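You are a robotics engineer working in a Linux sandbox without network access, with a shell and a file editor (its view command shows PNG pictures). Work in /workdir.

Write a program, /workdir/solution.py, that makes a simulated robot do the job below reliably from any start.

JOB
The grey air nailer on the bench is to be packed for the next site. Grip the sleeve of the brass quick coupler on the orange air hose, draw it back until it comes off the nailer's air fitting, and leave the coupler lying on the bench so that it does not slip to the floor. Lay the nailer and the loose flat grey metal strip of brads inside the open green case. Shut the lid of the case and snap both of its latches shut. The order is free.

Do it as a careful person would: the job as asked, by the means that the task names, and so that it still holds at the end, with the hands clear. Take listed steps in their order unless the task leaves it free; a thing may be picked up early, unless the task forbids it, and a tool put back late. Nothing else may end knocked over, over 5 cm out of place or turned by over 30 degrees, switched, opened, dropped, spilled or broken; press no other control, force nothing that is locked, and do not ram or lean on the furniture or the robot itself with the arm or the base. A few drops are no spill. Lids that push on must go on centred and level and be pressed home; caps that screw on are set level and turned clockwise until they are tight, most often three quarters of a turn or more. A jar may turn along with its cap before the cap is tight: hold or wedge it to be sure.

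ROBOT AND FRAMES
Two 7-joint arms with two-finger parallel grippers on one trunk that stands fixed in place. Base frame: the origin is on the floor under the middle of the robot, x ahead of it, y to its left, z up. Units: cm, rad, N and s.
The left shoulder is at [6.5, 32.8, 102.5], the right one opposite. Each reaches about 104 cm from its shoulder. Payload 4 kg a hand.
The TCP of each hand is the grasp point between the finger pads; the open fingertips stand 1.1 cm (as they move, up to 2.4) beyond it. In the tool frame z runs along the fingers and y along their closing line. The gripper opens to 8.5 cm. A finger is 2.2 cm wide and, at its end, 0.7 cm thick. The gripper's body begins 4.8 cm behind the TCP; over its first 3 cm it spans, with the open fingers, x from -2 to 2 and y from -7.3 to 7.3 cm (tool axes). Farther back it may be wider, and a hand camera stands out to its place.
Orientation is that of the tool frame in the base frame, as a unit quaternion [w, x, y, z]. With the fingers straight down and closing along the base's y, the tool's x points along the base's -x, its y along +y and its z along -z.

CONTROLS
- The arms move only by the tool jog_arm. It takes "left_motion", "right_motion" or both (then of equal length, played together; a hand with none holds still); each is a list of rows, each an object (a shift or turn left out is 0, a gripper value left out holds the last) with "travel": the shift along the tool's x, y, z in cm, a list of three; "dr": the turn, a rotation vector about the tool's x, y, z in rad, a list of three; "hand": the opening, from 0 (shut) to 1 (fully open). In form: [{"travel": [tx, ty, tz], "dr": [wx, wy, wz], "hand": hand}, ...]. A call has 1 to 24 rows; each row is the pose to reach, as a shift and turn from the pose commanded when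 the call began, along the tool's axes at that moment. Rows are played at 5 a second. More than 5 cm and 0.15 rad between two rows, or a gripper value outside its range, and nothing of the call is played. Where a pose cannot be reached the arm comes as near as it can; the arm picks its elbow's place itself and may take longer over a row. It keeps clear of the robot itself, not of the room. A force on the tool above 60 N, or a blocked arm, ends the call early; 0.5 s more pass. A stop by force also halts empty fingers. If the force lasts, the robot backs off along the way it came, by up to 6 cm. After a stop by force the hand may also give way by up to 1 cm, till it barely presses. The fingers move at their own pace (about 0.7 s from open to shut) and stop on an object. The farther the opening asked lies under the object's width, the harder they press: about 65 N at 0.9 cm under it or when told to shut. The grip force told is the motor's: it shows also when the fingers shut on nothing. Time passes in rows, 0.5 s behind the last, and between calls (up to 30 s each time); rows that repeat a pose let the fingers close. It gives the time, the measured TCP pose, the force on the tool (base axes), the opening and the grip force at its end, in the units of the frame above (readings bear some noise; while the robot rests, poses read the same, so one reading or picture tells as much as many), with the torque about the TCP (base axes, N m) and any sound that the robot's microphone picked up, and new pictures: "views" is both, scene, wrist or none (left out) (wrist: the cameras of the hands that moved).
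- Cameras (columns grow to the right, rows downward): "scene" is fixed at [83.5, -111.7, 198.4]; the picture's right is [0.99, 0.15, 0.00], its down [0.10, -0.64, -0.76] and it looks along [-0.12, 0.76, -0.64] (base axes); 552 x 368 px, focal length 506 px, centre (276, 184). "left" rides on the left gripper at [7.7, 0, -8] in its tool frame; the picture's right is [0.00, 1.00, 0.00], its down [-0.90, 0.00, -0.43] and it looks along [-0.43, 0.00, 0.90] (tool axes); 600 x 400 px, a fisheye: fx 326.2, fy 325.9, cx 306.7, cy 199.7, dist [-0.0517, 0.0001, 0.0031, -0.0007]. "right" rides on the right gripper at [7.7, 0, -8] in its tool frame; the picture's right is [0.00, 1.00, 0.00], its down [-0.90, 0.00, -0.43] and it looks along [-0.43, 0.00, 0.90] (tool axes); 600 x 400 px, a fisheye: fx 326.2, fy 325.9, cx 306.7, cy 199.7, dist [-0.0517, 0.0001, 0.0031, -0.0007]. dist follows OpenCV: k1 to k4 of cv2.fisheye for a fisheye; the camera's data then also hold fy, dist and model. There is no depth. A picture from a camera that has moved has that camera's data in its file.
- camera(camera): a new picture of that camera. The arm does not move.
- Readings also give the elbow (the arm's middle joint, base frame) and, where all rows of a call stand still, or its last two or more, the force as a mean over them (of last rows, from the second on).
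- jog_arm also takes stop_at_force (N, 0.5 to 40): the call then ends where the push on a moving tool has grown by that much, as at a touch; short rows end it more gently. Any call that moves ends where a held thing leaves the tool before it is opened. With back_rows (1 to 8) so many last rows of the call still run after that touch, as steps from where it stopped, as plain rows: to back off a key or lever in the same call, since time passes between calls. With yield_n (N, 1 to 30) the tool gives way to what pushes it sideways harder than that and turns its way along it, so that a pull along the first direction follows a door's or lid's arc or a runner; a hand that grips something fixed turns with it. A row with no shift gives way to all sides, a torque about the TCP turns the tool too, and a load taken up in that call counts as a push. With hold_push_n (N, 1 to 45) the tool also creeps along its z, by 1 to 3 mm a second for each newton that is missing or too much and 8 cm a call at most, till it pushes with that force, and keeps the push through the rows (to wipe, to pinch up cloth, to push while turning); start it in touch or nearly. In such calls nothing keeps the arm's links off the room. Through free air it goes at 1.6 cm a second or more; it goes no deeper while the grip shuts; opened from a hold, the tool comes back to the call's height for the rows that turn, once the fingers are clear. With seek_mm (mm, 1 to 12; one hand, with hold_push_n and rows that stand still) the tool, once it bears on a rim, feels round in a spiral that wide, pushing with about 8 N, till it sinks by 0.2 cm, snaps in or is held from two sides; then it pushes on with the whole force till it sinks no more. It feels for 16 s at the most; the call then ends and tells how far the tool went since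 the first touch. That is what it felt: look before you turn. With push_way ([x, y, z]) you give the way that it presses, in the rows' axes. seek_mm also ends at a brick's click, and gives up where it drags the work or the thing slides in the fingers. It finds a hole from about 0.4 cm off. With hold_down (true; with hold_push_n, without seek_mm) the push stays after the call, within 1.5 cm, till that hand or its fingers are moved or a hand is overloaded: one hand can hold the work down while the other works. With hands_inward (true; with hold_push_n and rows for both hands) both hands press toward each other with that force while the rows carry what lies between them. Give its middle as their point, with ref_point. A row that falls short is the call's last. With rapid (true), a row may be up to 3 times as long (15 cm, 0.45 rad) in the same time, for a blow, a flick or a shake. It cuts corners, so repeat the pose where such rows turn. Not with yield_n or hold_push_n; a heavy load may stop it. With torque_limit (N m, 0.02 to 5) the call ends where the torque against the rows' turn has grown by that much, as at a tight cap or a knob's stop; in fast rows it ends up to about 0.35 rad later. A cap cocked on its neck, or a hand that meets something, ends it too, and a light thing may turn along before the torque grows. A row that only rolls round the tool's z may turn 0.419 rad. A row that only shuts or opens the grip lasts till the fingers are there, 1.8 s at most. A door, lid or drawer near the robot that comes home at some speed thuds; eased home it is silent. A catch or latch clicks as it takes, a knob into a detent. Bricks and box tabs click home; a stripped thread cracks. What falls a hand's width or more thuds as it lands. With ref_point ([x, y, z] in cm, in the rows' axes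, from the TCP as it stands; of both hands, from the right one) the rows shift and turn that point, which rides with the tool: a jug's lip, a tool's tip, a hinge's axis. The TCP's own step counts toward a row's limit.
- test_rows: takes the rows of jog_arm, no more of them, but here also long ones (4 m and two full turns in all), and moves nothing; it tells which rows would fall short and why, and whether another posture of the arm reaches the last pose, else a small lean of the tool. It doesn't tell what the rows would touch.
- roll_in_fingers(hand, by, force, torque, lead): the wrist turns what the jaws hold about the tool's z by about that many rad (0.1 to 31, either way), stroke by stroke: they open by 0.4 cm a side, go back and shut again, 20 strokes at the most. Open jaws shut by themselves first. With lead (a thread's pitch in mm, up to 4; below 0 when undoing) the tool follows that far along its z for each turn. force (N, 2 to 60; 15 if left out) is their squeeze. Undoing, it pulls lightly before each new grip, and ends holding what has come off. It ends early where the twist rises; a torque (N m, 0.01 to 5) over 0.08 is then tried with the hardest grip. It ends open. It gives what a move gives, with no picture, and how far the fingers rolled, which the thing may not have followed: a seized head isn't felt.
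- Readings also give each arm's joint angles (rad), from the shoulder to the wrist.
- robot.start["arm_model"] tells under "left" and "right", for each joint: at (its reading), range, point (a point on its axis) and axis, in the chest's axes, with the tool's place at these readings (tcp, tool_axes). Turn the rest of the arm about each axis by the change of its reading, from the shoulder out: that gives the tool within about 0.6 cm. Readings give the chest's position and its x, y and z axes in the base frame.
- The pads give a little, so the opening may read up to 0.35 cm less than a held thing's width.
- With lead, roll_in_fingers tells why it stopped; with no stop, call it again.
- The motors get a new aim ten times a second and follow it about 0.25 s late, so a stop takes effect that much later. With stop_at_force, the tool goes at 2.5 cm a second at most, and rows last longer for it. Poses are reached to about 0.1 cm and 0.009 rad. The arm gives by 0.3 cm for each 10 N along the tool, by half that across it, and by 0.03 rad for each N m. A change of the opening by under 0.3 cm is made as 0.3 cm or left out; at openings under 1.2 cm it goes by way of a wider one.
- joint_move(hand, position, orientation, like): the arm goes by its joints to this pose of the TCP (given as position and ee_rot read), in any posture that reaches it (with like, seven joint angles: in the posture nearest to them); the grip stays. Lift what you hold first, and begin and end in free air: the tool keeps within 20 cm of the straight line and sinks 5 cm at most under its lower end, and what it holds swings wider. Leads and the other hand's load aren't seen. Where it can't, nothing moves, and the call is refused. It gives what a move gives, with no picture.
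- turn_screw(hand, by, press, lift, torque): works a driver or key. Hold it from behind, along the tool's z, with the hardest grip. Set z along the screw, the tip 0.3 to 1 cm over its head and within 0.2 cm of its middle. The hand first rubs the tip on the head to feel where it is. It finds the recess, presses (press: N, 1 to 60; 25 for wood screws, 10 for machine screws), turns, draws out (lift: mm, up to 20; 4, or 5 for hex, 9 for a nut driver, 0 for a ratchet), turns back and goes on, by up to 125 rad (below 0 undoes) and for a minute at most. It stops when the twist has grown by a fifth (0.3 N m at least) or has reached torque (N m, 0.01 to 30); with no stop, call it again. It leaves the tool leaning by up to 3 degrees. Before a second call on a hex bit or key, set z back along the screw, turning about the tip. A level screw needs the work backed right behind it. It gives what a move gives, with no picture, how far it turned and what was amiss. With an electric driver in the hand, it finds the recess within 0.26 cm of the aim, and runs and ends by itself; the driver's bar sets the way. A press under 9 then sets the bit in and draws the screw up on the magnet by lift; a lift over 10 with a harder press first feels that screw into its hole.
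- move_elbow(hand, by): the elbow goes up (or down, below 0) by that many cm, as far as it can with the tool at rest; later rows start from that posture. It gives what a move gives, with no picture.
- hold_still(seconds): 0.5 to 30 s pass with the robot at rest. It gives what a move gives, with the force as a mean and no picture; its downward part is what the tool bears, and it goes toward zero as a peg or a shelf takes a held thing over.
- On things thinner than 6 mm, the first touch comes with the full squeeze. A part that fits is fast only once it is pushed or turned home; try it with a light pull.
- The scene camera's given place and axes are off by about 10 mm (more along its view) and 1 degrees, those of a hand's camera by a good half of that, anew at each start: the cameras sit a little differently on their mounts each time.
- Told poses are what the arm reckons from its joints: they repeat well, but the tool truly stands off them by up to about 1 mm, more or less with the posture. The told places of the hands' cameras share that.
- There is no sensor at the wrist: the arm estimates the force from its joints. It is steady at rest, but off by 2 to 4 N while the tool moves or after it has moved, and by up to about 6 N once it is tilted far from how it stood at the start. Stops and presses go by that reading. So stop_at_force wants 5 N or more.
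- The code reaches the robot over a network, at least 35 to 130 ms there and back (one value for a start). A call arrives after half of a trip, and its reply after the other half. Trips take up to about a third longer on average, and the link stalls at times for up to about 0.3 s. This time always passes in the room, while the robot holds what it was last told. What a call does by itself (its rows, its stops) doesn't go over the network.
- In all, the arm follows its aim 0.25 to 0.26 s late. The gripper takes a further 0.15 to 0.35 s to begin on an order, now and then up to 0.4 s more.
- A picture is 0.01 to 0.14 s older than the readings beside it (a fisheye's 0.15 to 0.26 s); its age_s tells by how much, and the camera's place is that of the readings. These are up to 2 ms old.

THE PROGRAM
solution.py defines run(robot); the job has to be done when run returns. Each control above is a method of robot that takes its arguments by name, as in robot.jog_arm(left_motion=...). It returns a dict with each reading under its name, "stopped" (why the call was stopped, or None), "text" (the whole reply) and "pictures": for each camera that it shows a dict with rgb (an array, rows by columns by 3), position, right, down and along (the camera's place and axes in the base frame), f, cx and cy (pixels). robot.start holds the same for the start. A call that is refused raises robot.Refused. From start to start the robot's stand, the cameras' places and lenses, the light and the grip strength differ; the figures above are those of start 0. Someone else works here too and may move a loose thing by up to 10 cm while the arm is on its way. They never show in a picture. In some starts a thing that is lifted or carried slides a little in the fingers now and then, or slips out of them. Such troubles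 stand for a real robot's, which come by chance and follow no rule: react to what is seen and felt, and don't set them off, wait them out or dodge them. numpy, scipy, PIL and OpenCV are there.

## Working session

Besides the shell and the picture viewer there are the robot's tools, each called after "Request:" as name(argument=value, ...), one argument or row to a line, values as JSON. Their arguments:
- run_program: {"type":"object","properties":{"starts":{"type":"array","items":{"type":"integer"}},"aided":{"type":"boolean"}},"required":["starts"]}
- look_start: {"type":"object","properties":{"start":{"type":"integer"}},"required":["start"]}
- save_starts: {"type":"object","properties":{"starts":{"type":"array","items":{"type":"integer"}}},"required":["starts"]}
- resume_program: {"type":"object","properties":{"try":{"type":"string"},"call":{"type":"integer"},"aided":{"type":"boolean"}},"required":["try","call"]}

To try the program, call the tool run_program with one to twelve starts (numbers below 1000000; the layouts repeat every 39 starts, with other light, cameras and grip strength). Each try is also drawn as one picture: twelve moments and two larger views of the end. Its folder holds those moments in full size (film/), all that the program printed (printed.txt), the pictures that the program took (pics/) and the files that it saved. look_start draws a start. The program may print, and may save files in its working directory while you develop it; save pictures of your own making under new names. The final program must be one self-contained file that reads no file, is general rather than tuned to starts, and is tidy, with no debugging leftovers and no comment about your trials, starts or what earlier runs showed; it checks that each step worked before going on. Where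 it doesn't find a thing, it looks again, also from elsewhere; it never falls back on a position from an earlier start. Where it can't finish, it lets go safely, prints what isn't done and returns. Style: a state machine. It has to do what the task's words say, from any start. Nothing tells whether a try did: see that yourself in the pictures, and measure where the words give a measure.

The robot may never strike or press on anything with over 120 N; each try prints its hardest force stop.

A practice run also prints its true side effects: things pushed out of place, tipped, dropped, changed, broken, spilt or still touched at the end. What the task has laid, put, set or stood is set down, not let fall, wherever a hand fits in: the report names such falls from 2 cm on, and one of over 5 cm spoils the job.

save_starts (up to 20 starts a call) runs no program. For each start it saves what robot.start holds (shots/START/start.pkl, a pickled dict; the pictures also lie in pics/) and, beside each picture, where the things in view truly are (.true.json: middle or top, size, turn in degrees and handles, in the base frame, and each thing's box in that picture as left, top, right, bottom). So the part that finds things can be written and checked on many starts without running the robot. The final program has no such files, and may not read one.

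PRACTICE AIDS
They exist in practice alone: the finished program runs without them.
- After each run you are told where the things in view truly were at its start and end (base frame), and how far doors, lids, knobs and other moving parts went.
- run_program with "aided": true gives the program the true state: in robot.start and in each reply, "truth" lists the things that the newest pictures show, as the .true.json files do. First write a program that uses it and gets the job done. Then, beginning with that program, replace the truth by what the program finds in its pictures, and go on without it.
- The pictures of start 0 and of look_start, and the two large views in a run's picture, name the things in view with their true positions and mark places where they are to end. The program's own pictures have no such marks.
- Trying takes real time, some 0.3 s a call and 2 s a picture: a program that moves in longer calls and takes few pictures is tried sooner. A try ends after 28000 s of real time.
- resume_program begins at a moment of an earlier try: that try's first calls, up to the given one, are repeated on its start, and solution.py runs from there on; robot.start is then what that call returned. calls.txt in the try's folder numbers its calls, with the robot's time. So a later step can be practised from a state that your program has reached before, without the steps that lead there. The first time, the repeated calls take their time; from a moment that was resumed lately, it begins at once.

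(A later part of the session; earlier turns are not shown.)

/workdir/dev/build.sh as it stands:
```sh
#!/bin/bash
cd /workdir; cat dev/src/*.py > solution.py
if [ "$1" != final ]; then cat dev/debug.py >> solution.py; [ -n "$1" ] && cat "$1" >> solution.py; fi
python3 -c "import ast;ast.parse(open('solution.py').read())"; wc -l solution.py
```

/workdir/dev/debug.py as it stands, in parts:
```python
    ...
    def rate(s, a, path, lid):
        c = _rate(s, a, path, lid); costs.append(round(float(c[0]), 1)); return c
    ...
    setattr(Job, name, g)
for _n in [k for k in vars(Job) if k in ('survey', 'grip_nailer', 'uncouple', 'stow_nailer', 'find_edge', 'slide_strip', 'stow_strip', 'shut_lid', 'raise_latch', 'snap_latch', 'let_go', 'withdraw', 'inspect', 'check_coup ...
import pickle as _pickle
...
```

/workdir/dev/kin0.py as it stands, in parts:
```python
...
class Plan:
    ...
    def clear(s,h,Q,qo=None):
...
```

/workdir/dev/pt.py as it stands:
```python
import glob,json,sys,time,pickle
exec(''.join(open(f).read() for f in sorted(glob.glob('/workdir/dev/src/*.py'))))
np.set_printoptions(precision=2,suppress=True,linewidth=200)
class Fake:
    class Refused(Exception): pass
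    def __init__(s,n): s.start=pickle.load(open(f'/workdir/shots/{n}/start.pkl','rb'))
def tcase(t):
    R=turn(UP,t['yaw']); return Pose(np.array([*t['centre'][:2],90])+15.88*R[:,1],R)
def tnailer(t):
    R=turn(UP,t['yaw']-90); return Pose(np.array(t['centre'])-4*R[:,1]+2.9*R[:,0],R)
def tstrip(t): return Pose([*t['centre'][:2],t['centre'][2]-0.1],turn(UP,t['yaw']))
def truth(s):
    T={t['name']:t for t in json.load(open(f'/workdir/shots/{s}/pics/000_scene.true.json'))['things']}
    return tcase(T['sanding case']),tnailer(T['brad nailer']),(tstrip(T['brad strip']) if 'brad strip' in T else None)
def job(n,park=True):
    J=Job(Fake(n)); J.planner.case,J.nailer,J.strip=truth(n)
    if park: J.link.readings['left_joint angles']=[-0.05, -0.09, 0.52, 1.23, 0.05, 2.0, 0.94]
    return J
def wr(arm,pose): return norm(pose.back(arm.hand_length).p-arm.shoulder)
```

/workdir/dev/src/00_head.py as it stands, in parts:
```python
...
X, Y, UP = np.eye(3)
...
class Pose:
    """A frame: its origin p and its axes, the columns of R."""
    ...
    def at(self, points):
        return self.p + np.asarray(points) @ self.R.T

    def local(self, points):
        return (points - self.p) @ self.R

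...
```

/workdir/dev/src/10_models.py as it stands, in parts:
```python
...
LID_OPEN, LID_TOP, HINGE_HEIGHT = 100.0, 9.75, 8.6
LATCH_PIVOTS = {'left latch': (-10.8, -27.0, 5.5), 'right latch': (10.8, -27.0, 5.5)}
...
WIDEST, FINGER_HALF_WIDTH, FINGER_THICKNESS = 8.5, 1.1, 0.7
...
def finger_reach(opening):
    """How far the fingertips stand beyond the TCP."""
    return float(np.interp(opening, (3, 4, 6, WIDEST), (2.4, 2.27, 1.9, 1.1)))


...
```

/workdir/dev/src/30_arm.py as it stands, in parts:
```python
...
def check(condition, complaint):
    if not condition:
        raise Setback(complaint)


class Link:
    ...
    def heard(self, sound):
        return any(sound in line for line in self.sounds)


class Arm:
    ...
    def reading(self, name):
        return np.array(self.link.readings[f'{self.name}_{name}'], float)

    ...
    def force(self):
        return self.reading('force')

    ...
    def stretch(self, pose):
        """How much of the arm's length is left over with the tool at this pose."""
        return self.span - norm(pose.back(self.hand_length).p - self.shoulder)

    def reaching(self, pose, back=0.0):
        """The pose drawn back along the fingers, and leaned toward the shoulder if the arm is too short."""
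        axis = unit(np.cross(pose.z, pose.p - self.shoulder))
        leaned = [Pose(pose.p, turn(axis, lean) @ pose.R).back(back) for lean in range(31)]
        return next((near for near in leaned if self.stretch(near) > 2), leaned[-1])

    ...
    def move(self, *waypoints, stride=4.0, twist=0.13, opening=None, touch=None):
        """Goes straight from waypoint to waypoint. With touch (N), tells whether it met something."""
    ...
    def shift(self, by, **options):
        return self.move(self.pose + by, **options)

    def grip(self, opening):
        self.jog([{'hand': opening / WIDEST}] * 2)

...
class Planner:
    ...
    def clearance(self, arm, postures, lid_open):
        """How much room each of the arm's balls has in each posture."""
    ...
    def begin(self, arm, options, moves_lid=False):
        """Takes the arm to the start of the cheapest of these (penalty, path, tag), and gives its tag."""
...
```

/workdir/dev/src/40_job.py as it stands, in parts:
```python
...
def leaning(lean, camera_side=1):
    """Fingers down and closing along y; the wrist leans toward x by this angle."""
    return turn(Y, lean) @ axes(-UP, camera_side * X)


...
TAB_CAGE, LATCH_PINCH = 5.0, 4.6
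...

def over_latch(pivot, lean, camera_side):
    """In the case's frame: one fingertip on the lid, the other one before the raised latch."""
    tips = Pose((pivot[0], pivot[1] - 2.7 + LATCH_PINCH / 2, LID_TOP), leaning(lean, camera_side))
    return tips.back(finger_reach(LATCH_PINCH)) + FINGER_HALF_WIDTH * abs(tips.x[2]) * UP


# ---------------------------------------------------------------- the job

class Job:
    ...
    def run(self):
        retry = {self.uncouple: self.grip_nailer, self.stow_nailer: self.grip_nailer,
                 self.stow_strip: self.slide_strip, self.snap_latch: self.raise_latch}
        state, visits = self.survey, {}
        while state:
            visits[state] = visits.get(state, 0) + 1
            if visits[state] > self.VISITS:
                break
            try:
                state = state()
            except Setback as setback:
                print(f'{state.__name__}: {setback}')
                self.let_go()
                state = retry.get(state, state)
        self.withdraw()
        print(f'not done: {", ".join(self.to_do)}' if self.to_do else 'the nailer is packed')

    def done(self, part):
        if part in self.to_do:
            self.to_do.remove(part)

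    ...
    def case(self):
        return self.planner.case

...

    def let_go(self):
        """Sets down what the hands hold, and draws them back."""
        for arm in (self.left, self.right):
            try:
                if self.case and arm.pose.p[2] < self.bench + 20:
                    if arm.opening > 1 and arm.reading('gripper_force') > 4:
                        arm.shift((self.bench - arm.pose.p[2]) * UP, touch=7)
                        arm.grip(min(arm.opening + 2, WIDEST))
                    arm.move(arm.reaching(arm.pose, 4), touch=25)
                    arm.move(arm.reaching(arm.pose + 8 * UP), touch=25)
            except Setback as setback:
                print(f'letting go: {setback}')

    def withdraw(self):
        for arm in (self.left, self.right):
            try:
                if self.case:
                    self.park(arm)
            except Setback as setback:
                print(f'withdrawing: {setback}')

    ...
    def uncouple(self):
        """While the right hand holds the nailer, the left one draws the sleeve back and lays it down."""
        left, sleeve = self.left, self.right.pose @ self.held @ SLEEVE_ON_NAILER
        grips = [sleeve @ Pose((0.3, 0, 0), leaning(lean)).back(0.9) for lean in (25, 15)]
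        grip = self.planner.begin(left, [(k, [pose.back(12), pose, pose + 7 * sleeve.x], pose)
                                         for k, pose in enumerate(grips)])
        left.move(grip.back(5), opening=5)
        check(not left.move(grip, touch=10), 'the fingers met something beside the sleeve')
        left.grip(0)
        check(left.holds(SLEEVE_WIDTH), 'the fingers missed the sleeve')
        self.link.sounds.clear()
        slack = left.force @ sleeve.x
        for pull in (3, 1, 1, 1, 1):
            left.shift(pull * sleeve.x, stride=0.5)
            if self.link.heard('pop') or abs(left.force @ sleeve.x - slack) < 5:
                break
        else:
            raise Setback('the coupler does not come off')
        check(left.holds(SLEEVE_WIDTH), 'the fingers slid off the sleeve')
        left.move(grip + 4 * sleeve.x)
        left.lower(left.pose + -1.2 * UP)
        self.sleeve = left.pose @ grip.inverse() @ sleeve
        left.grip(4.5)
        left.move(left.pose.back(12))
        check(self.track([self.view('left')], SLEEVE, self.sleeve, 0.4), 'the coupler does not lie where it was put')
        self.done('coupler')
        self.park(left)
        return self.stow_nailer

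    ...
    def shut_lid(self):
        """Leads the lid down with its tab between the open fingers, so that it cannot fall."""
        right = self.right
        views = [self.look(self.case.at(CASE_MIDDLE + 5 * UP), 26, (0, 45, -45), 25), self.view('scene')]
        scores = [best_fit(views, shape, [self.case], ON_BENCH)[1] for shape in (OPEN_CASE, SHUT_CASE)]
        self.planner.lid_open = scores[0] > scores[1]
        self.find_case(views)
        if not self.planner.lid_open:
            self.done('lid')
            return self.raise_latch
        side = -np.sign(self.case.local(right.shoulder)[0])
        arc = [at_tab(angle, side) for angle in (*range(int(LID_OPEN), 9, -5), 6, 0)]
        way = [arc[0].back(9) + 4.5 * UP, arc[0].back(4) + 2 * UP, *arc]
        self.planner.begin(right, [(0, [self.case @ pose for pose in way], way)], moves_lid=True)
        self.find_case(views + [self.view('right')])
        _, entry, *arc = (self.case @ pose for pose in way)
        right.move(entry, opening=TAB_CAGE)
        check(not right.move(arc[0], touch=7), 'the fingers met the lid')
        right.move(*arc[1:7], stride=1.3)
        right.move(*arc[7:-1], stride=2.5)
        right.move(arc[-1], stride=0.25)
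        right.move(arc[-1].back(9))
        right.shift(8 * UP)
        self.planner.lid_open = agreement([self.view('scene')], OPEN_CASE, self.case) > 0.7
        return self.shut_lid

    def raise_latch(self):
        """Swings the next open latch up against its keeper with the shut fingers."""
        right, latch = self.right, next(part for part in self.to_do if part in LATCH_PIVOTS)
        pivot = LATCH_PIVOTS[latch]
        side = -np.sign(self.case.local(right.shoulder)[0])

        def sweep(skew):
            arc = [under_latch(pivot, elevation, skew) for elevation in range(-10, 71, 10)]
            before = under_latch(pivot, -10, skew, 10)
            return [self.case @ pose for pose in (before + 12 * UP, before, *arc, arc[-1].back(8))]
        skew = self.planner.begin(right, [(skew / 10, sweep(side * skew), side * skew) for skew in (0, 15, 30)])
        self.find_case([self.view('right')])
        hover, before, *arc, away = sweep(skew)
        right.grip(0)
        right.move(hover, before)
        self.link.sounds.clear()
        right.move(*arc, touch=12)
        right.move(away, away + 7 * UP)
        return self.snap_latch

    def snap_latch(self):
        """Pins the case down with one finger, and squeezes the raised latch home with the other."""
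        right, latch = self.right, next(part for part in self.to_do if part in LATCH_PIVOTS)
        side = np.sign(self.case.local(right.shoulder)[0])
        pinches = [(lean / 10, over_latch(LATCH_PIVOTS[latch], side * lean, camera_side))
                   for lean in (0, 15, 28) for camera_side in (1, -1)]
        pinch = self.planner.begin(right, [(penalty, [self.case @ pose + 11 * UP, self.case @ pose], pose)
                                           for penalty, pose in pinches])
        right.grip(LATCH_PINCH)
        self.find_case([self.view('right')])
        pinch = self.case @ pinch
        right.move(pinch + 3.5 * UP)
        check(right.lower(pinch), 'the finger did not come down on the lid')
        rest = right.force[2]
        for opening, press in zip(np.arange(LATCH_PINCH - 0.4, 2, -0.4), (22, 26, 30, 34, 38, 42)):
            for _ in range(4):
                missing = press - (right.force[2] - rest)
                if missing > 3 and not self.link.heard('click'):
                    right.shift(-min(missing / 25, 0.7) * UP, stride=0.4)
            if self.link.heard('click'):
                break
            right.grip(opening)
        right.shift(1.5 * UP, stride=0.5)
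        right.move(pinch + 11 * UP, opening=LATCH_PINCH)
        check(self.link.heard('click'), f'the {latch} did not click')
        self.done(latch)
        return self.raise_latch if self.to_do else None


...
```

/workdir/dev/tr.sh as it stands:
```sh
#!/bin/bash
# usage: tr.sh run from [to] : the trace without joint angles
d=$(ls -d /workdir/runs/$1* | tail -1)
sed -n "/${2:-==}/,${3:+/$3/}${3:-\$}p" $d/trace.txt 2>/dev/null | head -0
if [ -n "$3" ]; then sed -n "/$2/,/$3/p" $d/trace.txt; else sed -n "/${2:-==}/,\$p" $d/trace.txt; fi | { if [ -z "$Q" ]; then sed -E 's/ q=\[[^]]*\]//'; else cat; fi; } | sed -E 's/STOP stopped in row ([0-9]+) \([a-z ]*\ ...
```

Request:
resume_program(
  try="017_start0",
  call=208,
  aided=true,
)

```text
start 0: the program ran to its end; ended at 612 s after 154 calls; force stops 0; side effects: none; picture: runs/020_start0/film.png
truly, at the start (base frame, cm): air hose coupler middle [44.6, 25.4, 93.0], turned -135.0 degrees; brad nailer middle [50.5, 13.9, 93.0], turned -135.0 degrees; sanding case middle [77.3, -14.4, 94.2], turned -27.0 degrees; brad strip middle [32.5, 15.6, 90.1], turned 135.0 degrees; sanding case lid middle [85.8, 2.4, 111.7], turned to 100.0 degrees (shut 0.0, open 100.0); sanding case latch middle [61.3, -21.9, 95.7], turned to 70.0 degrees (shut 0.0, open 70.0); sanding case latch middle [80.6, -31.7, 95.7], turned to 70.0 degrees (shut 0.0, open 70.0); nailer magazine cover middle [44.9, 10.5, 93.8], slid to 0.0 (shut 0.0, open 12.5); nailer trigger middle [52.7, 12.7, 93.0], slid to -0.0 (shut 0.0, open 0.7); driver bit middle [71.6, 34.6, 121.5], turned 43.0 degrees; driver bit middle [74.5, 30.6, 121.5], turned 42.0 degrees; nailer safety nose middle [48.8, 2.1, 93.0], slid to -0.0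 (shut 0.0, open 0.7); driver bit middle [79.0, 26.2, 121.5], turned 21.0 degrees
truly, at the end (base frame, cm): air hose coupler middle [41.7, 28.1, 91.4], turned -135.0 degrees; sanding case middle [77.7, -14.1, 94.2], turned -26.0 degrees; sanding case lid middle [78.8, -11.9, 99.2], turned to -0.0 degrees (shut 0.0, open 100.0); sanding case latch middle [62.8, -20.1, 98.3], turned to 0.0 degrees (shut 0.0, open 70.0); sanding case latch middle [82.2, -29.5, 98.3], turned to 0.0 degrees (shut 0.0, open 70.0); driver bit middle [67.9, 37.0, 121.5], turned 46.0 degrees
truly, parts that move: sanding case lid turns from 0 (shut) to 100 (open) degrees: 100 at the start, -0 to 100 on the way, -0 at the end; sanding case latch turns from 0 (shut) to 70 (open) degrees: 70 at the start, -0 to 70 on the way, 0 at the end; sanding case latch turns from 0 (shut) to 70 (open) degrees: 70 at the start, -0 to 70 on the way, -0 at the end; nailer magazine cover slides from 0 (shut) to 125 (open) mm: 0 at the start, 0 to 0 on the way, 0 at the end; nailer trigger slides from 0 (shut) to 7 (open) mm: -0 at the start, -0 to -0 on the way, -0 at the end; nailer safety nose slides from 0 (shut) to 7 (open) mm: -0 at the start, -0 to -0 on the way, -0 at the end; sanding case latch turns from 0 (shut) to 70 (open) degrees: 0 at the start, 0 to 0 on the way, 0 at the end; sanding case latch turns from 0 (shut) to 70 (open) degrees: 0 at the start, 0 to 0 on the way, 0 at the end
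snap_latch: stopped in row 3 (right hand): the held thing left the tool; the commanded pose is now the measured one
snap_latch: stopped in row 1 (right hand): the arm was blocked; the commanded pose is now the measured one
letting go: stopped in row 1 (right hand): the held thing left the tool; the commanded pose is now the measured one
snap_latch: that is out of the right arm's reach
snap_latch: that is out of the right arm's reach
snap_latch: that is out of the right arm's reach
snap_latch: that is out of the right arm's reach
snap_latch: that is out of the right arm's reach
not done: right latch
```

```bash
cd /workdir; W=200 dev/tr.sh 020 "== shut_lid" | head -130
```

```text
== shut_lid after call 2 clock 349.8 cpu 1
  [3] joi 0 t=351.9 r p=[67.9, -15.17, 118.38] F=[-1.3, 1.7, 0.1] w=4.99 g=0.1 
    plan right [2.0, 2.2, 1.9]
  [4] jog 2 t=353.5 r p=[67.9, -15.15, 118.38] F=[-1.4, 1.6, -0.1] w=8.49 g=0.2 
    fit OPEN_CASE n=1 score 0.88 [84.74 -0.09 89.8 ] yaw -27.0 tilt 0.0 err [ 0.23  0.16 -0.2 ] 0.0
    fit SHUT_CASE n=1 score 0.47 [85.19  0.2  89.8 ] yaw -27.0 tilt 0.0 err [ 0.68  0.45 -0.2 ] -0.0
    fit OPEN_CASE n=1 score 0.88 [84.74 -0.09 89.8 ] yaw -27.0 tilt 0.0 err [ 0.23  0.16 -0.2 ] 0.0
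  [9] joi 0 t=359.9 r p=[67.1, -9.79, 138.82] F=[-2.3, 1.6, 0.0] w=8.49 g=0.0 
  [10] joi 0 t=362.4 r p=[77.03, 4.79, 133.87] F=[-4.4, 2.4, 0.7] w=8.49 g=0.0 
    plan right [4.0]
    fit OPEN_CASE n=1 score 0.81 [84.72 -0.1  89.8 ] yaw -26.9 tilt 0.0 err [ 0.21  0.15 -0.2 ] 0.1
  [13] jog 2 t=365.2 r p=[81.71, 5.08, 129.75] F=[-3.1, 3.6, -0.4] w=4.99 g=0.1 
  [14] jog 2 t=367.8 r p=[85.57, 5.17, 126.62] F=[-3.6, 2.9, -1.1] w=4.99 g=0.0 
  [15] jog 12 t=370.9 r p=[78.9, -7.38, 125.04] F=[-3.9, 2.2, -1.1] w=4.99 g=0.1 
  [16] jog 13 t=374.2 r p=[71.56, -25.0, 103.22] F=[-2.1, 2.6, 1.7] w=4.99 g=1.1 
  [17] jog 12 t=377.2 r p=[71.56, -25.23, 100.22] F=[-1.6, 2.8, 1.9] w=4.99 g=0.1 
  [18] jog 3 t=378.6 r p=[66.5, -31.48, 104.58] F=[-1.6, 3.7, 1.8] w=4.99 g=0.1 
  [19] jog 2 t=380.4 r p=[66.54, -31.44, 112.46] F=[-1.5, 2.2, 2.2] w=4.99 g=0.1 
== shut_lid after call 21 clock 381.5 cpu 1
  [22] joi 0 t=384.3 r p=[67.42, -23.27, 115.94] F=[-1.8, 3.5, 0.5] w=4.99 g=0.1 
  [23] joi 0 t=386.5 r p=[68.12, -14.96, 118.27] F=[-0.9, 2.1, 0.1] w=4.99 g=0.1 
    plan right [2.5, 2.6, 2.6, 1.7, 1.9, 1.9]
  [24] jog 2 t=388.3 r p=[68.12, -14.97, 118.25] F=[-1.0, 2.0, 0.0] w=8.49 g=0.0 
    fit OPEN_CASE n=1 score 0.37 [84.64  0.1  89.8 ] yaw -27.8 tilt 0.0 err [ 0.13  0.35 -0.2 ] -0.8
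    fit SHUT_CASE n=1 score 0.86 [84.79 -0.09 89.8 ] yaw -26.9 tilt 0.0 err [ 0.28  0.16 -0.2 ] 0.1
    fit SHUT_CASE n=1 score 0.86 [84.79 -0.09 89.8 ] yaw -26.9 tilt 0.0 err [ 0.28  0.16 -0.2 ] 0.1
== raise_latch after call 28 clock 390.7 cpu 1
  [29] joi 0 t=395.3 r p=[56.09, -32.47, 110.99] F=[-0.9, 3.4, 0.8] w=8.49 g=0.1 
  [30] joi 0 t=399.5 r p=[57.35, -30.36, 106.02] F=[-1.4, 2.7, 2.3] w=8.49 g=0.1 
    plan right [5.6, 6.6, 10.8]
    fit SHUT_CASE n=1 score 0.90 [84.78  0.32 89.8 ] yaw -26.8 tilt 0.0 err [ 0.27  0.57 -0.2 ] 0.2
  [33] jog 2 t=402.8 r p=[57.34, -30.39, 106.03] F=[-1.4, 2.5, 3.1] w=0.0 g=49.7 
  [34] jog 4 t=404.2 r p=[57.4, -29.98, 94.05] F=[-1.1, 3.6, 1.7] w=0.0 g=49.5 
  [35] jog 10 t=409.7 r p=[60.91, -23.03, 100.72] F=[-4.1, 0.2, 1.9] w=0.0 g=54.9 
  [36] jog 4 t=411.1 r p=[58.01, -28.49, 112.4] F=[-1.4, 2.6, 0.9] w=0.0 g=50.0 
== snap_latch after call 36 clock 411.1 cpu 1
  [37] joi 0 t=414.7 r p=[58.35, -17.15, 110.94] F=[-1.3, 1.4, 1.0] w=0.0 g=50.4 
  [38] joi 0 t=416.4 r p=[62.32, -19.0, 112.92] F=[-0.5, 2.7, -1.8] w=0.0 g=49.2 
    plan right [10.9, 10.6, 2.8, 2.4, 2.6, 2.1]
  [39] jog 2 t=418.1 r p=[62.31, -19.01, 112.94] F=[-0.3, 1.9, -1.9] w=4.59 g=0.2 
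    fit SHUT_CASE n=1 score 0.66 [84.93 -0.17 89.8 ] yaw -27.1 tilt 0.0 err [ 0.42  0.08 -0.2 ] -0.1
  [42] jog 2 t=420.6 r p=[62.26, -19.41, 105.45] F=[-1.1, 2.7, -1.2] w=4.59 g=0.1 
  [43] jog 2 t=423.0 r p=[62.35, -19.33, 102.12] F=[-1.8, 0.4, 0.4] w=4.59 g=0.1 TOUCH 2
  [44] jog 2 t=424.0 r p=[62.47, -19.19, 102.06] F=[-2.5, 2.8, 9.3] w=4.65 g=1.5 
  [45] jog 2 t=425.1 r p=[62.55, -19.02, 101.95] F=[-1.2, 4.4, 14.3] w=4.68 g=4.0 
  [46] jog 1 t=425.9 r p=[62.61, -18.93, 101.88] F=[1.0, 6.6, 17.3] w=4.71 g=5.7 
  [47] jog 1 t=426.7 r p=[62.64, -18.85, 101.82] F=[0.6, 7.6, 18.5] w=4.71 g=6.4 
  [48] jog 2 t=428.2 r p=[62.6, -18.85, 102.0] F=[0.9, 7.6, 19.3] w=4.25 g=6.0 
  [49] jog 1 t=429.7 r p=[62.61, -18.83, 102.01] F=[-1.2, 7.2, 22.9] w=4.12 g=10.0 
  [50] jog 1 t=430.6 r p=[62.61, -18.83, 102.0] F=[-1.8, 7.0, 24.8] w=4.15 g=10.2 
  [51] jog 2 t=433.1 r p=[62.69, -18.79, 102.04] F=[-2.9, 0.1, 1.6] w=3.75 g=1.6 STOP stopped in row 2 (right hand): the held thing left the tool; the commanded pose is now the measured one
      >> ['heard: click']
  [52] jog 3 t=434.3 r p=[62.73, -18.72, 103.41] F=[-1.1, 2.3, -1.0] w=3.72 g=0.2 
  [53] jog 3 t=435.6 r p=[62.34, -19.41, 112.85] F=[-0.5, 1.8, 0.1] w=4.59 g=0.1 
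== raise_latch after call 53 clock 435.6 cpu 2
  [54] joi 0 t=439.0 r p=[80.02, -42.76, 109.47] F=[-0.4, 1.8, 0.7] w=4.59 g=0.0 
  [55] joi 0 t=440.7 r p=[76.63, -40.22, 106.08] F=[-1.8, 1.4, 1.2] w=4.59 g=0.1 
    plan right [5.3, 5.3, 5.4]
    fit SHUT_CASE n=1 score 0.90 [84.76  0.3  89.8 ] yaw -27.1 tilt 0.0 err [ 0.25  0.55 -0.2 ] -0.1
  [58] jog 2 t=443.7 r p=[76.63, -40.2, 106.09] F=[-1.8, 1.5, 1.5] w=0.0 g=39.6 
  [59] jog 4 t=445.2 r p=[76.36, -39.76, 93.94] F=[-2.0, 2.7, 1.7] w=0.0 g=40.5 
  [60] jog 10 t=450.7 r p=[79.94, -32.78, 100.77] F=[-3.9, -0.9, 0.8] w=0.0 g=55.1 
  [61] jog 4 t=452.2 r p=[77.08, -38.26, 112.28] F=[-2.3, 4.4, 0.2] w=0.0 g=40.5 
== snap_latch after call 61 clock 452.2 cpu 2
  [62] joi 0 t=454.1 r p=[77.14, -47.96, 109.08] F=[-1.2, 3.5, 1.7] w=0.0 g=40.2 
  [63] joi 0 t=457.2 r p=[80.99, -28.48, 112.96] F=[-1.5, 0.6, -1.4] w=0.0 g=40.2 
    plan right [inf, inf, inf, inf, 14.6, 14.4]
  [64] jog 2 t=459.1 r p=[80.96, -28.57, 112.95] F=[-2.8, 2.1, 0.2] w=4.56 g=0.1 
    fit SHUT_CASE n=1 score 0.76 [84.53  0.06 89.8 ] yaw -27.0 tilt 0.0 err [ 0.02  0.31 -0.2 ] 0.0
  [67] jog 2 t=461.9 r p=[80.8, -28.69, 105.69] F=[-2.4, 1.7, -0.8] w=4.56 g=0.1 
  [68] jog 2 t=464.4 r p=[80.87, -28.86, 102.18] F=[-1.4, 1.0, 1.0] w=4.56 g=0.1 TOUCH 2
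  [69] jog 2 t=465.4 r p=[80.92, -28.79, 102.13] F=[-1.1, 1.0, 8.1] w=4.59 g=0.9 
  [70] jog 2 t=466.5 r p=[81.01, -28.68, 102.06] F=[-0.1, 1.8, 11.8] w=4.65 g=2.8 
  [71] jog 2 t=467.5 r p=[81.09, -28.55, 101.97] F=[0.2, 2.8, 14.8] w=4.65 g=4.1 
  [72] jog 1 t=468.3 r p=[81.13, -28.45, 101.92] F=[3.1, 3.4, 17.7] w=4.68 g=4.9 
  [73] jog 2 t=469.6 r p=[81.09, -28.39, 102.08] F=[2.2, 3.6, 19.1] w=4.12 g=4.8 
  [74] jog 1 t=470.4 r p=[81.1, -28.38, 102.06] F=[0.6, 4.0, 22.0] w=4.12 g=6.2 
  [75] jog 1 t=471.3 r p=[81.12, -28.37, 102.04] F=[0.7, 3.7, 23.2] w=4.15 g=7.7 
  [76] jog 1 t=472.1 r p=[81.13, -28.36, 102.03] F=[-0.5, 3.6, 24.6] w=4.15 g=8.4 
  [77] jog 2 t=473.7 r p=[81.04, -28.44, 102.12] F=[-1.9, 3.2, 26.5] w=3.81 g=9.5 
  [78] jog 1 t=474.6 r p=[81.04, -28.44, 102.12] F=[-3.4, 2.8, 28.1] w=3.81 g=9.2 
  [79] jog 2 t=476.1 r p=[80.91, -28.55, 102.29] F=[-6.4, 4.0, 31.0] w=2.67 g=15.5 
      >> ['heard: click']
  [80] jog 3 t=477.8 r p=[81.02, -28.56, 102.28] F=[-1.6, 1.1, 1.2] w=3.29 g=0.1 STOP stopped in row 3 (right hand): the held thing left the tool; the commanded pose is now the measured one
!! SETBACK snap_latch stopped in row 3 (right hand): the held thing left the tool; the commanded pose is now the measured one
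== let_go after call 80 clock 477.8 cpu 2
  [81] jog 2 t=480.0 r p=[79.36, -27.78, 105.69] F=[-1.4, 1.4, -0.2] w=3.29 g=0.1 
  [82] jog 2 t=483.9 r p=[79.25, -27.79, 113.59] F=[-2.5, 1.5, -1.5] w=3.29 g=0.0 
== raise_latch after call 82 clock 483.9 cpu 2
  [83] joi 0 t=487.3 r p=[78.54, -52.67, 106.53] F=[-1.0, 4.0, -0.3] w=3.29 g=0.1 
  [84] joi 0 t=489.3 r p=[76.19, -39.99, 106.0] F=[-0.7, 1.8, 1.5] w=3.29 g=0.0 
    plan right [5.4, 5.5, 5.6]
    fit SHUT_CASE n=1 score 0.94 [84.76  0.32 89.8 ] yaw -27.0 tilt 0.0 err [ 0.25  0.57 -0.2 ] -0.0
  [87] jog 2 t=492.2 r p=[76.22, -39.98, 106.02] F=[-1.0, 2.0, 1.2] w=0.0 g=52.5 
  [88] jog 4 t=493.8 r p=[76.43, -39.79, 94.03] F=[-0.8, 2.4, 1.7] w=0.0 g=52.2 
  [89] jog 10 t=499.3 r p=[80.14, -32.57, 100.74] F=[-2.0, 4.4, 1.8] w=0.0 g=52.3 
  [90] jog 5 t=501.0 r p=[77.06, -38.53, 112.25] F=[-0.6, 2.1, 2.0] w=0.0 g=52.9 
== snap_latch after call 90 clock 501.0 cpu 2
  [91] joi 0 t=503.9 r p=[75.32, -39.16, 115.47] F=[-1.9, 3.3, 1.0] w=0.0 g=52.6 
  [92] joi 0 t=508.3 r p=[81.03, -28.5, 112.93] F=[-1.2, 0.3, -1.2] w=0.0 g=51.5 
    plan right [inf, inf, inf, inf, 15.6, 17.0]
  [93] jog 2 t=509.9 r p=[81.04, -28.53, 112.94] F=[-1.8, 0.1, 0.1] w=4.59 g=0.0 
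    fit SHUT_CASE n=1 score 0.84 [84.52 -0.13 89.8 ] yaw -26.7 tilt 0.0 err [ 0.01  0.12 -0.2 ] 0.3
  [96] jog 2 t=513.5 r p=[81.01, -29.02, 105.55] F=[-2.8, 0.5, -0.4] w=4.59 g=0.1 
  [97] jog 2 t=516.1 r p=[80.97, -29.02, 102.17] F=[-2.0, -0.4, 0.7] w=4.59 g=0.2 TOUCH 2
  [98] jog 2 t=517.1 r p=[81.0, -28.97, 102.15] F=[-2.0, 0.7, 7.3] w=4.59 g=1.5 
  [99] jog 2 t=518.1 r p=[81.12, -28.83, 102.06] F=[-1.4, 2.3, 13.4] w=4.65 g=2.4 
  [100] jog 1 t=519.0 r p=[81.16, -28.74, 102.0] F=[-0.3, 3.5, 16.9] w=4.68 g=4.6 
  [101] jog 1 t=519.8 r p=[81.19, -28.7, 101.98] F=[0.1, 3.8, 18.0] w=4.68 g=4.5 
  [102] jog 2 t=521.0 r p=[81.18, -28.55, 102.01] F=[0.9, 4.9, 18.5] w=4.28 g=4.9 
  [103] jog 1 t=521.9 r p=[81.18, -28.55, 102.0] F=[1.2, 5.0, 21.5] w=4.31 g=5.2 
  [104] jog 1 t=522.7 r p=[81.22, -28.5, 101.97] F=[0.7, 5.8, 22.5] w=4.31 g=6.2 
  [105] jog 1 t=523.5 r p=[81.24, -28.47, 101.95] F=[2.1, 6.2, 23.7] w=4.31 g=6.7 
  [106] jog 2 t=524.8 r p=[81.28, -28.33, 102.01] F=[1.2, 7.4, 25.3] w=3.97 g=7.2 
  [107] jog 1 t=525.6 r p=[81.31, -28.3, 101.99] F=[1.2, 7.8, 27.1] w=4.0 g=7.5 
  [108] jog 1 t=526.4 r p=[81.32, -28.31, 101.97] F=[3.4, 6.5, 27.6] w=4.0 g=7.8 
  [109] jog 1 t=527.3 r p=[81.34, -28.26, 101.97] F=[2.9, 6.9, 29.0] w=4.0 g=8.4 
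  [110] jog 2 t=528.5 r p=[81.15, -28.41, 102.15] F=[-1.8, 7.0, 32.0] w=3.35 g=6.5 
  [111] jog 2 t=530.1 r p=[81.11, -28.46, 102.23] F=[-5.5, 7.2, 33.0] w=3.07 g=17.1 
  [112] jog 1 t=531.0 r p=[81.1, -28.46, 102.22] F=[-3.6, 7.3, 35.0] w=3.07 g=16.6 
  [113] jog 1 t=531.8 r p=[81.1, -28.46, 102.22] F=[-3.9, 7.2, 35.9] w=3.07 g=17.7 
  [114] jog 2 t=533.2 r p=[81.04, -28.54, 102.23] F=[-5.7, 6.0, 36.8] w=2.91 g=21.1 
  [115] jog 1 t=534.1 r p=[81.04, -28.54, 102.23] F=[-5.8, 6.2, 39.1] w=2.91 g=21.3 
  [116] jog 1 t=535.4 r p=[81.05, -28.76, 102.27] F=[-5.2, 1.2, 2.6] w=2.6 g=0.9 STOP stopped in row 1 (right hand): the arm was blocked; the commanded pose is now the measured one
      >> ['stops so far: 1']
!! SETBACK snap_latch stopped in row 1 (right hand): the arm was blocked; the commanded pose is now the measured one
== let_go after call 116 clock 535.4 cpu 2
  [117] jog 2 t=536.6 r p=[80.55, -28.45, 103.25] F=[-2.6, -1.0, -1.6] w=2.6 g=1.2 STOP stopped in row 1 (right hand): the held thing left the tool; the commanded pose is now the measured one
      >> ['stops so far: 1']
== raise_latch after call 117 clock 536.6 cpu 3
```

View /workdir/runs/020_start0/film.png

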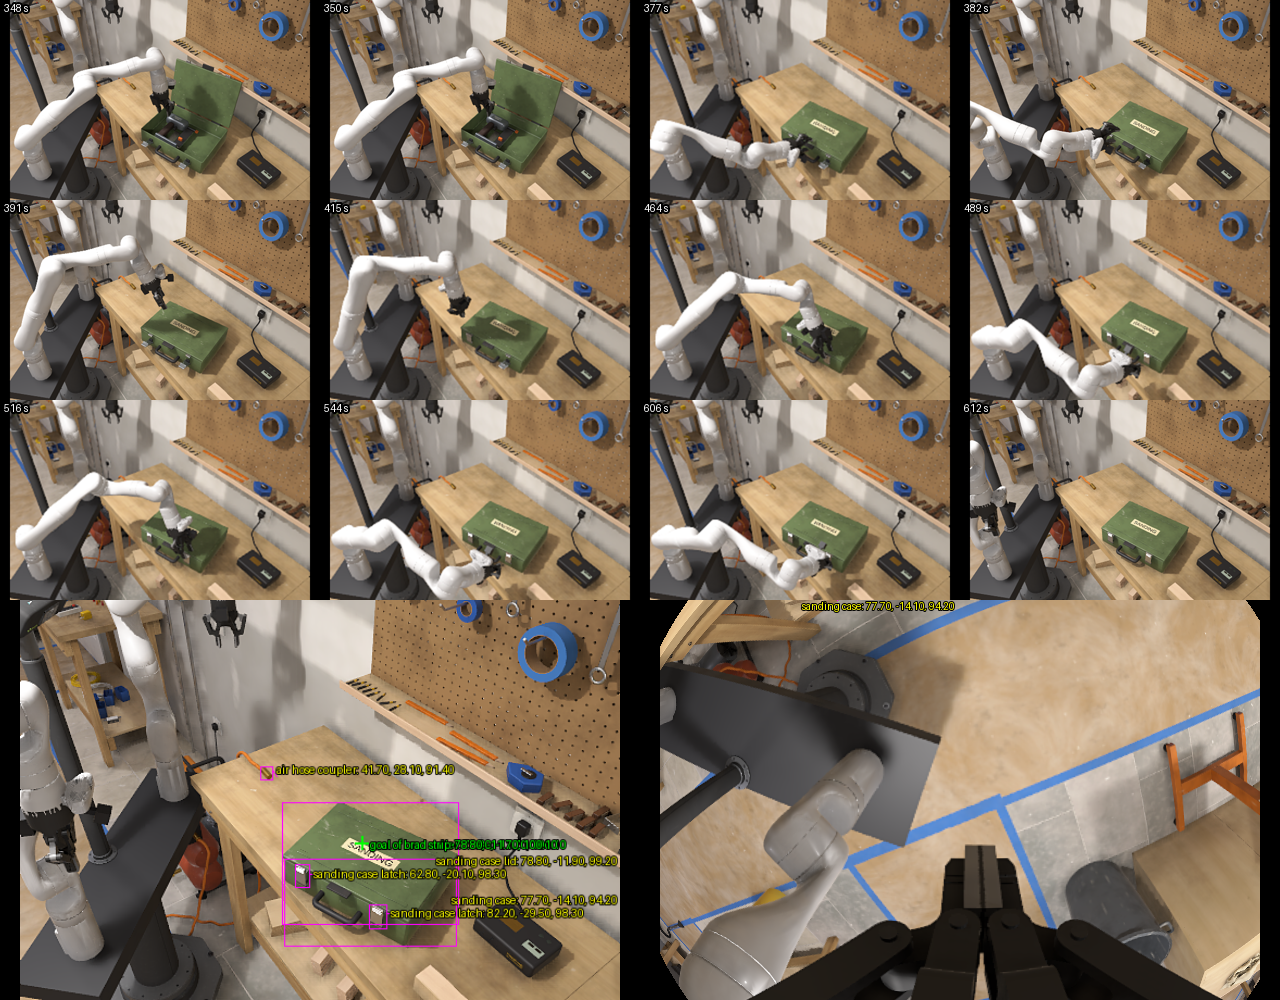

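```bash
cd /workdir; python3 - <<'EOF'
p='dev/src/40_job.py'; s=open(p).read()
def rep(a,b):
    global s
    assert s.count(a)==1,(a,s.count(a)); s=s.replace(a,b)
old=s[s.index("def over_latch("):s.index("# ---------------------------------------------------------------- the job")]
rep(old,'''def over_latch(pivot, lean, camera_side):
    """In the case's frame: one fingertip on the lid, the other one before the raised latch."""
    tips = Pose((pivot[0], pivot[1] - 2.7 + LATCH_PINCH / 2, LID_TOP), leaning(lean, camera_side))
    return tips.back(finger_reach(LATCH_PINCH)) + FINGER_HALF_WIDTH * np.sign(tips.x[2].round(3)) * tips.x


''')
rep("self.stow_strip: self.slide_strip, self.snap_latch: self.raise_latch}",
    "self.stow_strip: self.slide_strip, self.raise_latch: self.next_latch, self.snap_latch: self.next_latch}")
rep("""            self.done('lid')
            return self.raise_latch
""","""            self.done('lid')
            self.link.sounds.clear()
            return self.next_latch
""")
old=s[s.index("    def raise_latch(self):"):s.index("        side = -np.sign(self.case.local(right.shoulder)[0])\n\n        def sweep")]
rep(old,'''    def next_latch(self):
        """Ticks off a latch that has clicked, and turns to the one that is still open."""
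        if self.link.heard('click'):
            self.done(self.to_do[0])
            self.link.sounds.clear()
        return self.raise_latch if self.to_do else None

    def raise_latch(self):
        """Swings the latch up against its keeper with the shut fingers."""
        right, pivot = self.right, LATCH_PIVOTS[self.to_do[0]]
''')
rep("""        self.link.sounds.clear()
        right.move(*arc, touch=12)
        right.move(away, away + 7 * UP)
        return self.snap_latch
""","""        right.move(*arc, touch=12)
        right.move(away, away + 7 * UP)
        return self.next_latch if self.link.heard('click') else self.snap_latch
""")
rep("right, latch = self.right, next(part for part in self.to_do if part in LATCH_PIVOTS)\n        side = np.sign","right, latch = self.right, self.to_do[0]\n        side = np.sign")
rep("""                   for lean in (0, 15, 28) for camera_side in (1, -1)]
        pinch = self.planner.begin(right, [(penalty, [self.case @ pose + 11 * UP, self.case @ pose], pose)
                                           for penalty, pose in pinches])
""","""                   for lean in (0, 15, 28, 36, 44) for camera_side in (1, -1)]
        pinch = self.planner.begin(right, [(penalty, [self.case @ pose.back(8) + 4 * UP, self.case @ pose], pose)
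                                           for penalty, pose in pinches])
""")
rep("""        right.shift(1.5 * UP, stride=0.5)
        right.move(pinch + 11 * UP, opening=LATCH_PINCH)
        check(self.link.heard('click'), f'the {latch} did not click')
        self.done(latch)
        return self.raise_latch if self.to_do else None
""","""        right.move(right.pose + 2 * UP, pinch.back(8) + 4 * UP, stride=2, opening=LATCH_PINCH)
        check(self.link.heard('click'), f'the {latch} did not click')
        return self.next_latch
""")
old=s[s.index("    def let_go(self):"):s.index("    def withdraw(self):")]
rep(old,'''    def let_go(self):
        """Sets down what the hands hold, and draws them back from the things."""
        for arm in (self.left, self.right) if self.case else ():
            try:
                if arm.opening > 1 and arm.reading('gripper_force') > 4:
                    if arm.force[2] < 10:
                        arm.shift((self.bench - arm.pose.p[2]) * UP, touch=7)
                    arm.grip(min(arm.opening + 2, WIDEST))
                for back, up in ((4, 0), (0, 4), (0, 4), (4, 4)):
                    if self.planner.clearance(arm, [arm.joints], self.planner.lid_open)[0, 12:].min() < 3:
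                        arm.move(arm.reaching(arm.pose + up * UP, back), touch=25)
            except Setback as setback:
                print(f'letting go: {setback}')

''')
open(p,'w').write(s)
p='dev/debug.py'; s=open(p).read()
rep("'raise_latch', 'snap_latch',","'raise_latch', 'snap_latch', 'next_latch',")
open(p,'w').write(s)
EOF
cat > dev/p6.py <<'EOF'
exec(open('/workdir/dev/pt.py').read())
for n in (0,1,2):
  J=job(n); r=J.right; side=np.sign(J.case.local(r.shoulder)[0])
  for l,pv in LATCH_PIVOTS.items():
    out=[]
    for lean in (0,15,28,36,44):
        p=over_latch(pv,side*lean,1)
        out.append((lean,round(float(r.stretch(J.case@p+3.5*UP)),1),[round(float(J.planner.rate(r,[J.case@q.back(8)+4*UP,J.case@q],False)[0]),1) for q in (p,over_latch(pv,side*lean,-1))]))
    print(n,l,out)
p=over_latch((0,-27,5.5),-28,1); print(p.at([(x,0,finger_reach(4.6)) for x in (-1.1,1.1)]))
p=over_latch((0,-27,5.5),-28,-1); print(p.at([(x,0,finger_reach(4.6)) for x in (-1.1,1.1)]))
p=over_latch((0,-27,5.5),0,-1); print(p.at([(x,0,finger_reach(4.6)) for x in (-1.1,1.1)]))
EOF
python3 dev/p6.py; dev/build.sh
```

```text
0 left latch [(0, 6.8, [12.5, 12.0]), (15, 12.0, [3.5, 2.9]), (28, 17.3, [3.2, 2.6]), (36, 20.5, [3.1, 2.6]), (44, 23.7, [3.2, 2.6])]
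0 right latch [(0, -9.0, [inf, inf]), (15, -2.8, [inf, inf]), (28, 3.5, [5.8, 5.3]), (36, 7.4, [4.2, 3.7]), (44, 11.2, [4.0, 3.4])]
1 left latch [(0, 29.4, [3.1, 4.8]), (15, 34.0, [4.7, 5.3]), (28, 38.8, [8.5, 9.2]), (36, 42.0, [11.0, 11.3]), (44, 45.1, [13.8, 14.0])]
1 right latch [(0, 14.3, [6.1, 7.5]), (15, 20.6, [2.6, 4.0]), (28, 27.3, [2.5, 4.4]), (36, 31.6, [2.7, 3.4]), (44, 36.0, [5.9, 6.6])]
2 left latch [(0, 10.2, [8.1, 8.7]), (15, 15.4, [2.4, 3.1]), (28, 20.8, [2.4, 3.0]), (36, 24.2, [2.4, 3.0]), (44, 27.4, [2.4, 3.1])]
2 right latch [(0, -5.8, [inf, inf]), (15, 0.5, [inf, inf]), (28, 6.9, [3.4, 4.1]), (36, 10.9, [3.2, 3.8]), (44, 14.8, [3.0, 3.7])]
[[ -0.   -27.4    9.75]
 [  1.94 -27.4   10.78]]
[[  1.94 -27.4   10.78]
 [ -0.   -27.4    9.75]]
[[  1.1  -27.4    9.75]
 [ -1.1  -27.4    9.75]]
1206 solution.py
```

```bash
cd /workdir; sed -i 's|pinches = \[(lean / 10, over_latch|pinches = [(lean / 4, over_latch|' dev/src/40_job.py; dev/build.sh
```

```text
1206 solution.py
```

Request:
run_program(
  starts=[1,2],
  aided=true,
)

```text
start 1: the program ran to its end; ended at 491 s after 288 calls; force stops 0; side effects: none; picture: runs/021_start1/film.png
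truly, at the start (base frame, cm): air hose coupler middle [44.5, -8.5, 93.0], turned -180.0 degrees; brad nailer middle [40.5, -20.9, 93.0], turned -180.0 degrees; sanding case middle [39.5, -59.8, 94.2], turned -72.0 degrees; brad strip middle [29.0, -7.0, 90.1], turned 90.0 degrees; sanding case lid middle [57.4, -54.0, 111.7], turned to 100.0 degrees (shut 0.0, open 100.0); sanding case latch middle [22.9, -53.9, 95.7], turned to 70.0 degrees (shut 0.0, open 70.0); sanding case latch middle [29.5, -74.4, 95.7], turned to 70.0 degrees (shut 0.0, open 70.0); nailer safety nose middle [31.0, -28.0, 93.0], slid to -0.0 (shut 0.0, open 0.7); nailer trigger middle [41.2, -23.3, 93.0], slid to -0.0 (shut 0.0, open 0.7); nailer magazine cover middle [34.2, -19.4, 93.8], slid to 0.0 (shut 0.0, open 12.5); driver bit middle [69.4, -32.3, 121.5], turned -24.0 degrees; carpenter pencil middle [74.4, -43.4, 121.6], turned -88.0 degrees; carpenter pencil middle [68.5, -61.7, 121.6], turned -84.0 degrees
truly, at the end (base frame, cm): air hose coupler middle [44.3, -4.5, 91.4], turned -179.0 degrees; brad nailer middle [39.1, -21.2, 93.0], turned -176.0 degrees; sanding case middle [39.5, -59.8, 94.2], turned -72.0 degrees; brad strip middle [42.8, -68.3, 90.5], turned -161.0 degrees; sanding case lid middle [57.4, -54.0, 111.7], turned to 100.0 degrees (shut 0.0, open 100.0); sanding case latch middle [22.9, -53.9, 95.7], turned to 70.0 degrees (shut 0.0, open 70.0); sanding case latch middle [29.5, -74.4, 95.7], turned to 70.0 degrees (shut 0.0, open 70.0); nailer safety nose middle [30.1, -29.0, 93.0], slid to -0.0 (shut 0.0, open 0.7); nailer magazine cover middle [32.7, -20.1, 93.8], slid to 0.0 (shut 0.0, open 12.5); nailer trigger middle [40.0, -23.6, 93.0], slid to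 -0.0 (shut 0.0, open 0.7); carpenter pencil middle [68.5, -61.7, 121.6], turned -84.0 degrees
truly, parts that move: sanding case lid turns from 0 (shut) to 100 (open) degrees: 100 at the start, 100 to 100 on the way, 100 at the end; sanding case latch turns from 0 (shut) to 70 (open) degrees: 70 at the start, 70 to 70 on the way, 70 at the end; sanding case latch turns from 0 (shut) to 70 (open) degrees: 70 at the start, 70 to 70 on the way, 70 at the end; nailer safety nose slides from 0 (shut) to 7 (open) mm: -0 at the start, -0 to -0 on the way, -0 at the end; nailer trigger slides from 0 (shut) to 7 (open) mm: -0 at the start, -0 to -0 on the way, -0 at the end; nailer magazine cover slides from 0 (shut) to 125 (open) mm: 0 at the start, 0 to 0 on the way, 0 at the end
uncouple: the coupler does not lie where it was put
uncouple: the fingers missed the sleeve
uncouple: the fingers missed the sleeve
uncouple: the fingers missed the sleeve
uncouple: the fingers missed the sleeve
uncouple: the fingers missed the sleeve
uncouple: the fingers missed the sleeve
uncouple: the fingers missed the sleeve
not done: coupler, nailer, lid, left latch, right latch

start 2: the program ran to its end; ended at 367 s after 204 calls; force stops 0; side effects: none; picture: runs/021_start2/film.png
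truly, at the start (base frame, cm): air hose coupler middle [41.0, 21.9, 93.0], turned -135.0 degrees; brad nailer middle [46.9, 10.3, 93.0], turned -135.0 degrees; sanding case middle [73.7, -17.9, 94.2], turned -27.0 degrees; brad strip middle [29.0, 12.0, 90.1], turned 135.0 degrees; sanding case lid middle [82.3, -1.1, 111.7], turned to 100.0 degrees (shut 0.0, open 100.0); sanding case latch middle [57.8, -25.5, 95.7], turned to 70.0 degrees (shut 0.0, open 70.0); sanding case latch middle [77.0, -35.3, 95.7], turned to 70.0 degrees (shut 0.0, open 70.0); driver bit middle [64.4, 33.5, 121.5], turned 46.0 degrees; driver bit middle [66.4, 32.7, 121.5], turned 34.0 degrees; driver bit middle [68.1, 31.0, 121.5], turned 43.0 degrees; nailer magazine cover middle [41.4, 7.0, 93.8], slid to 0.0 (shut 0.0, open 12.5); nailer trigger middle [49.2, 9.2, 93.0], slid to -0.0 (shut 0.0, open 0.7); driver bit middle [69.9, 29.4, 121.5], turned 40.0 degrees; driver bit middle [71.0, 27.1, 121.5], turned 42.0 degrees; driver bit middle [73.5, 25.9, 121.5], turned 64.0 degrees; nailer safety nose middle [45.3, -1.4, 93.0], slid to -0.0 (shut 0.0, open 0.7)
truly, at the end (base frame, cm): air hose coupler middle [38.0, 24.4, 91.4], turned -136.0 degrees; brad nailer middle [69.5, -13.3, 93.4], turned -27.0 degrees; sanding case middle [73.8, -17.9, 94.2], turned -27.0 degrees; sanding case lid middle [75.0, -15.6, 99.2], turned to -0.0 degrees (shut 0.0, open 100.0); sanding case latch middle [58.8, -23.5, 98.3], turned to 0.0 degrees (shut 0.0, open 70.0); sanding case latch middle [78.0, -33.3, 98.3], turned to 0.0 degrees (shut 0.0, open 70.0); driver bit middle [64.4, 33.5, 121.5], turned 46.0 degrees; driver bit middle [66.4, 32.7, 121.5], turned 34.0 degrees
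truly, parts that move: sanding case lid turns from 0 (shut) to 100 (open) degrees: 100 at the start, -0 to 100 on the way, -0 at the end; sanding case latch turns from 0 (shut) to 70 (open) degrees: 70 at the start, 70 to 70 on the way, 70 at the end; sanding case latch turns from 0 (shut) to 70 (open) degrees: 70 at the start, 70 to 70 on the way, 70 at the end; nailer magazine cover slides from 0 (shut) to 125 (open) mm: 0 at the start, 0 to 0 on the way, 0 at the end; nailer trigger slides from 0 (shut) to 7 (open) mm: -0 at the start, -0 to -0 on the way, -0 at the end; nailer safety nose slides from 0 (shut) to 7 (open) mm: -0 at the start, -0 to -0 on the way, -0 at the end; sanding case latch turns from 0 (shut) to 70 (open) degrees: 3.9 at the start, -0 to 4.4 on the way, 0 at the end; sanding case latch turns from 0 (shut) to 70 (open) degrees: 70 at the start, -0 to 70 on the way, 0 at the end
the nailer is packed
```

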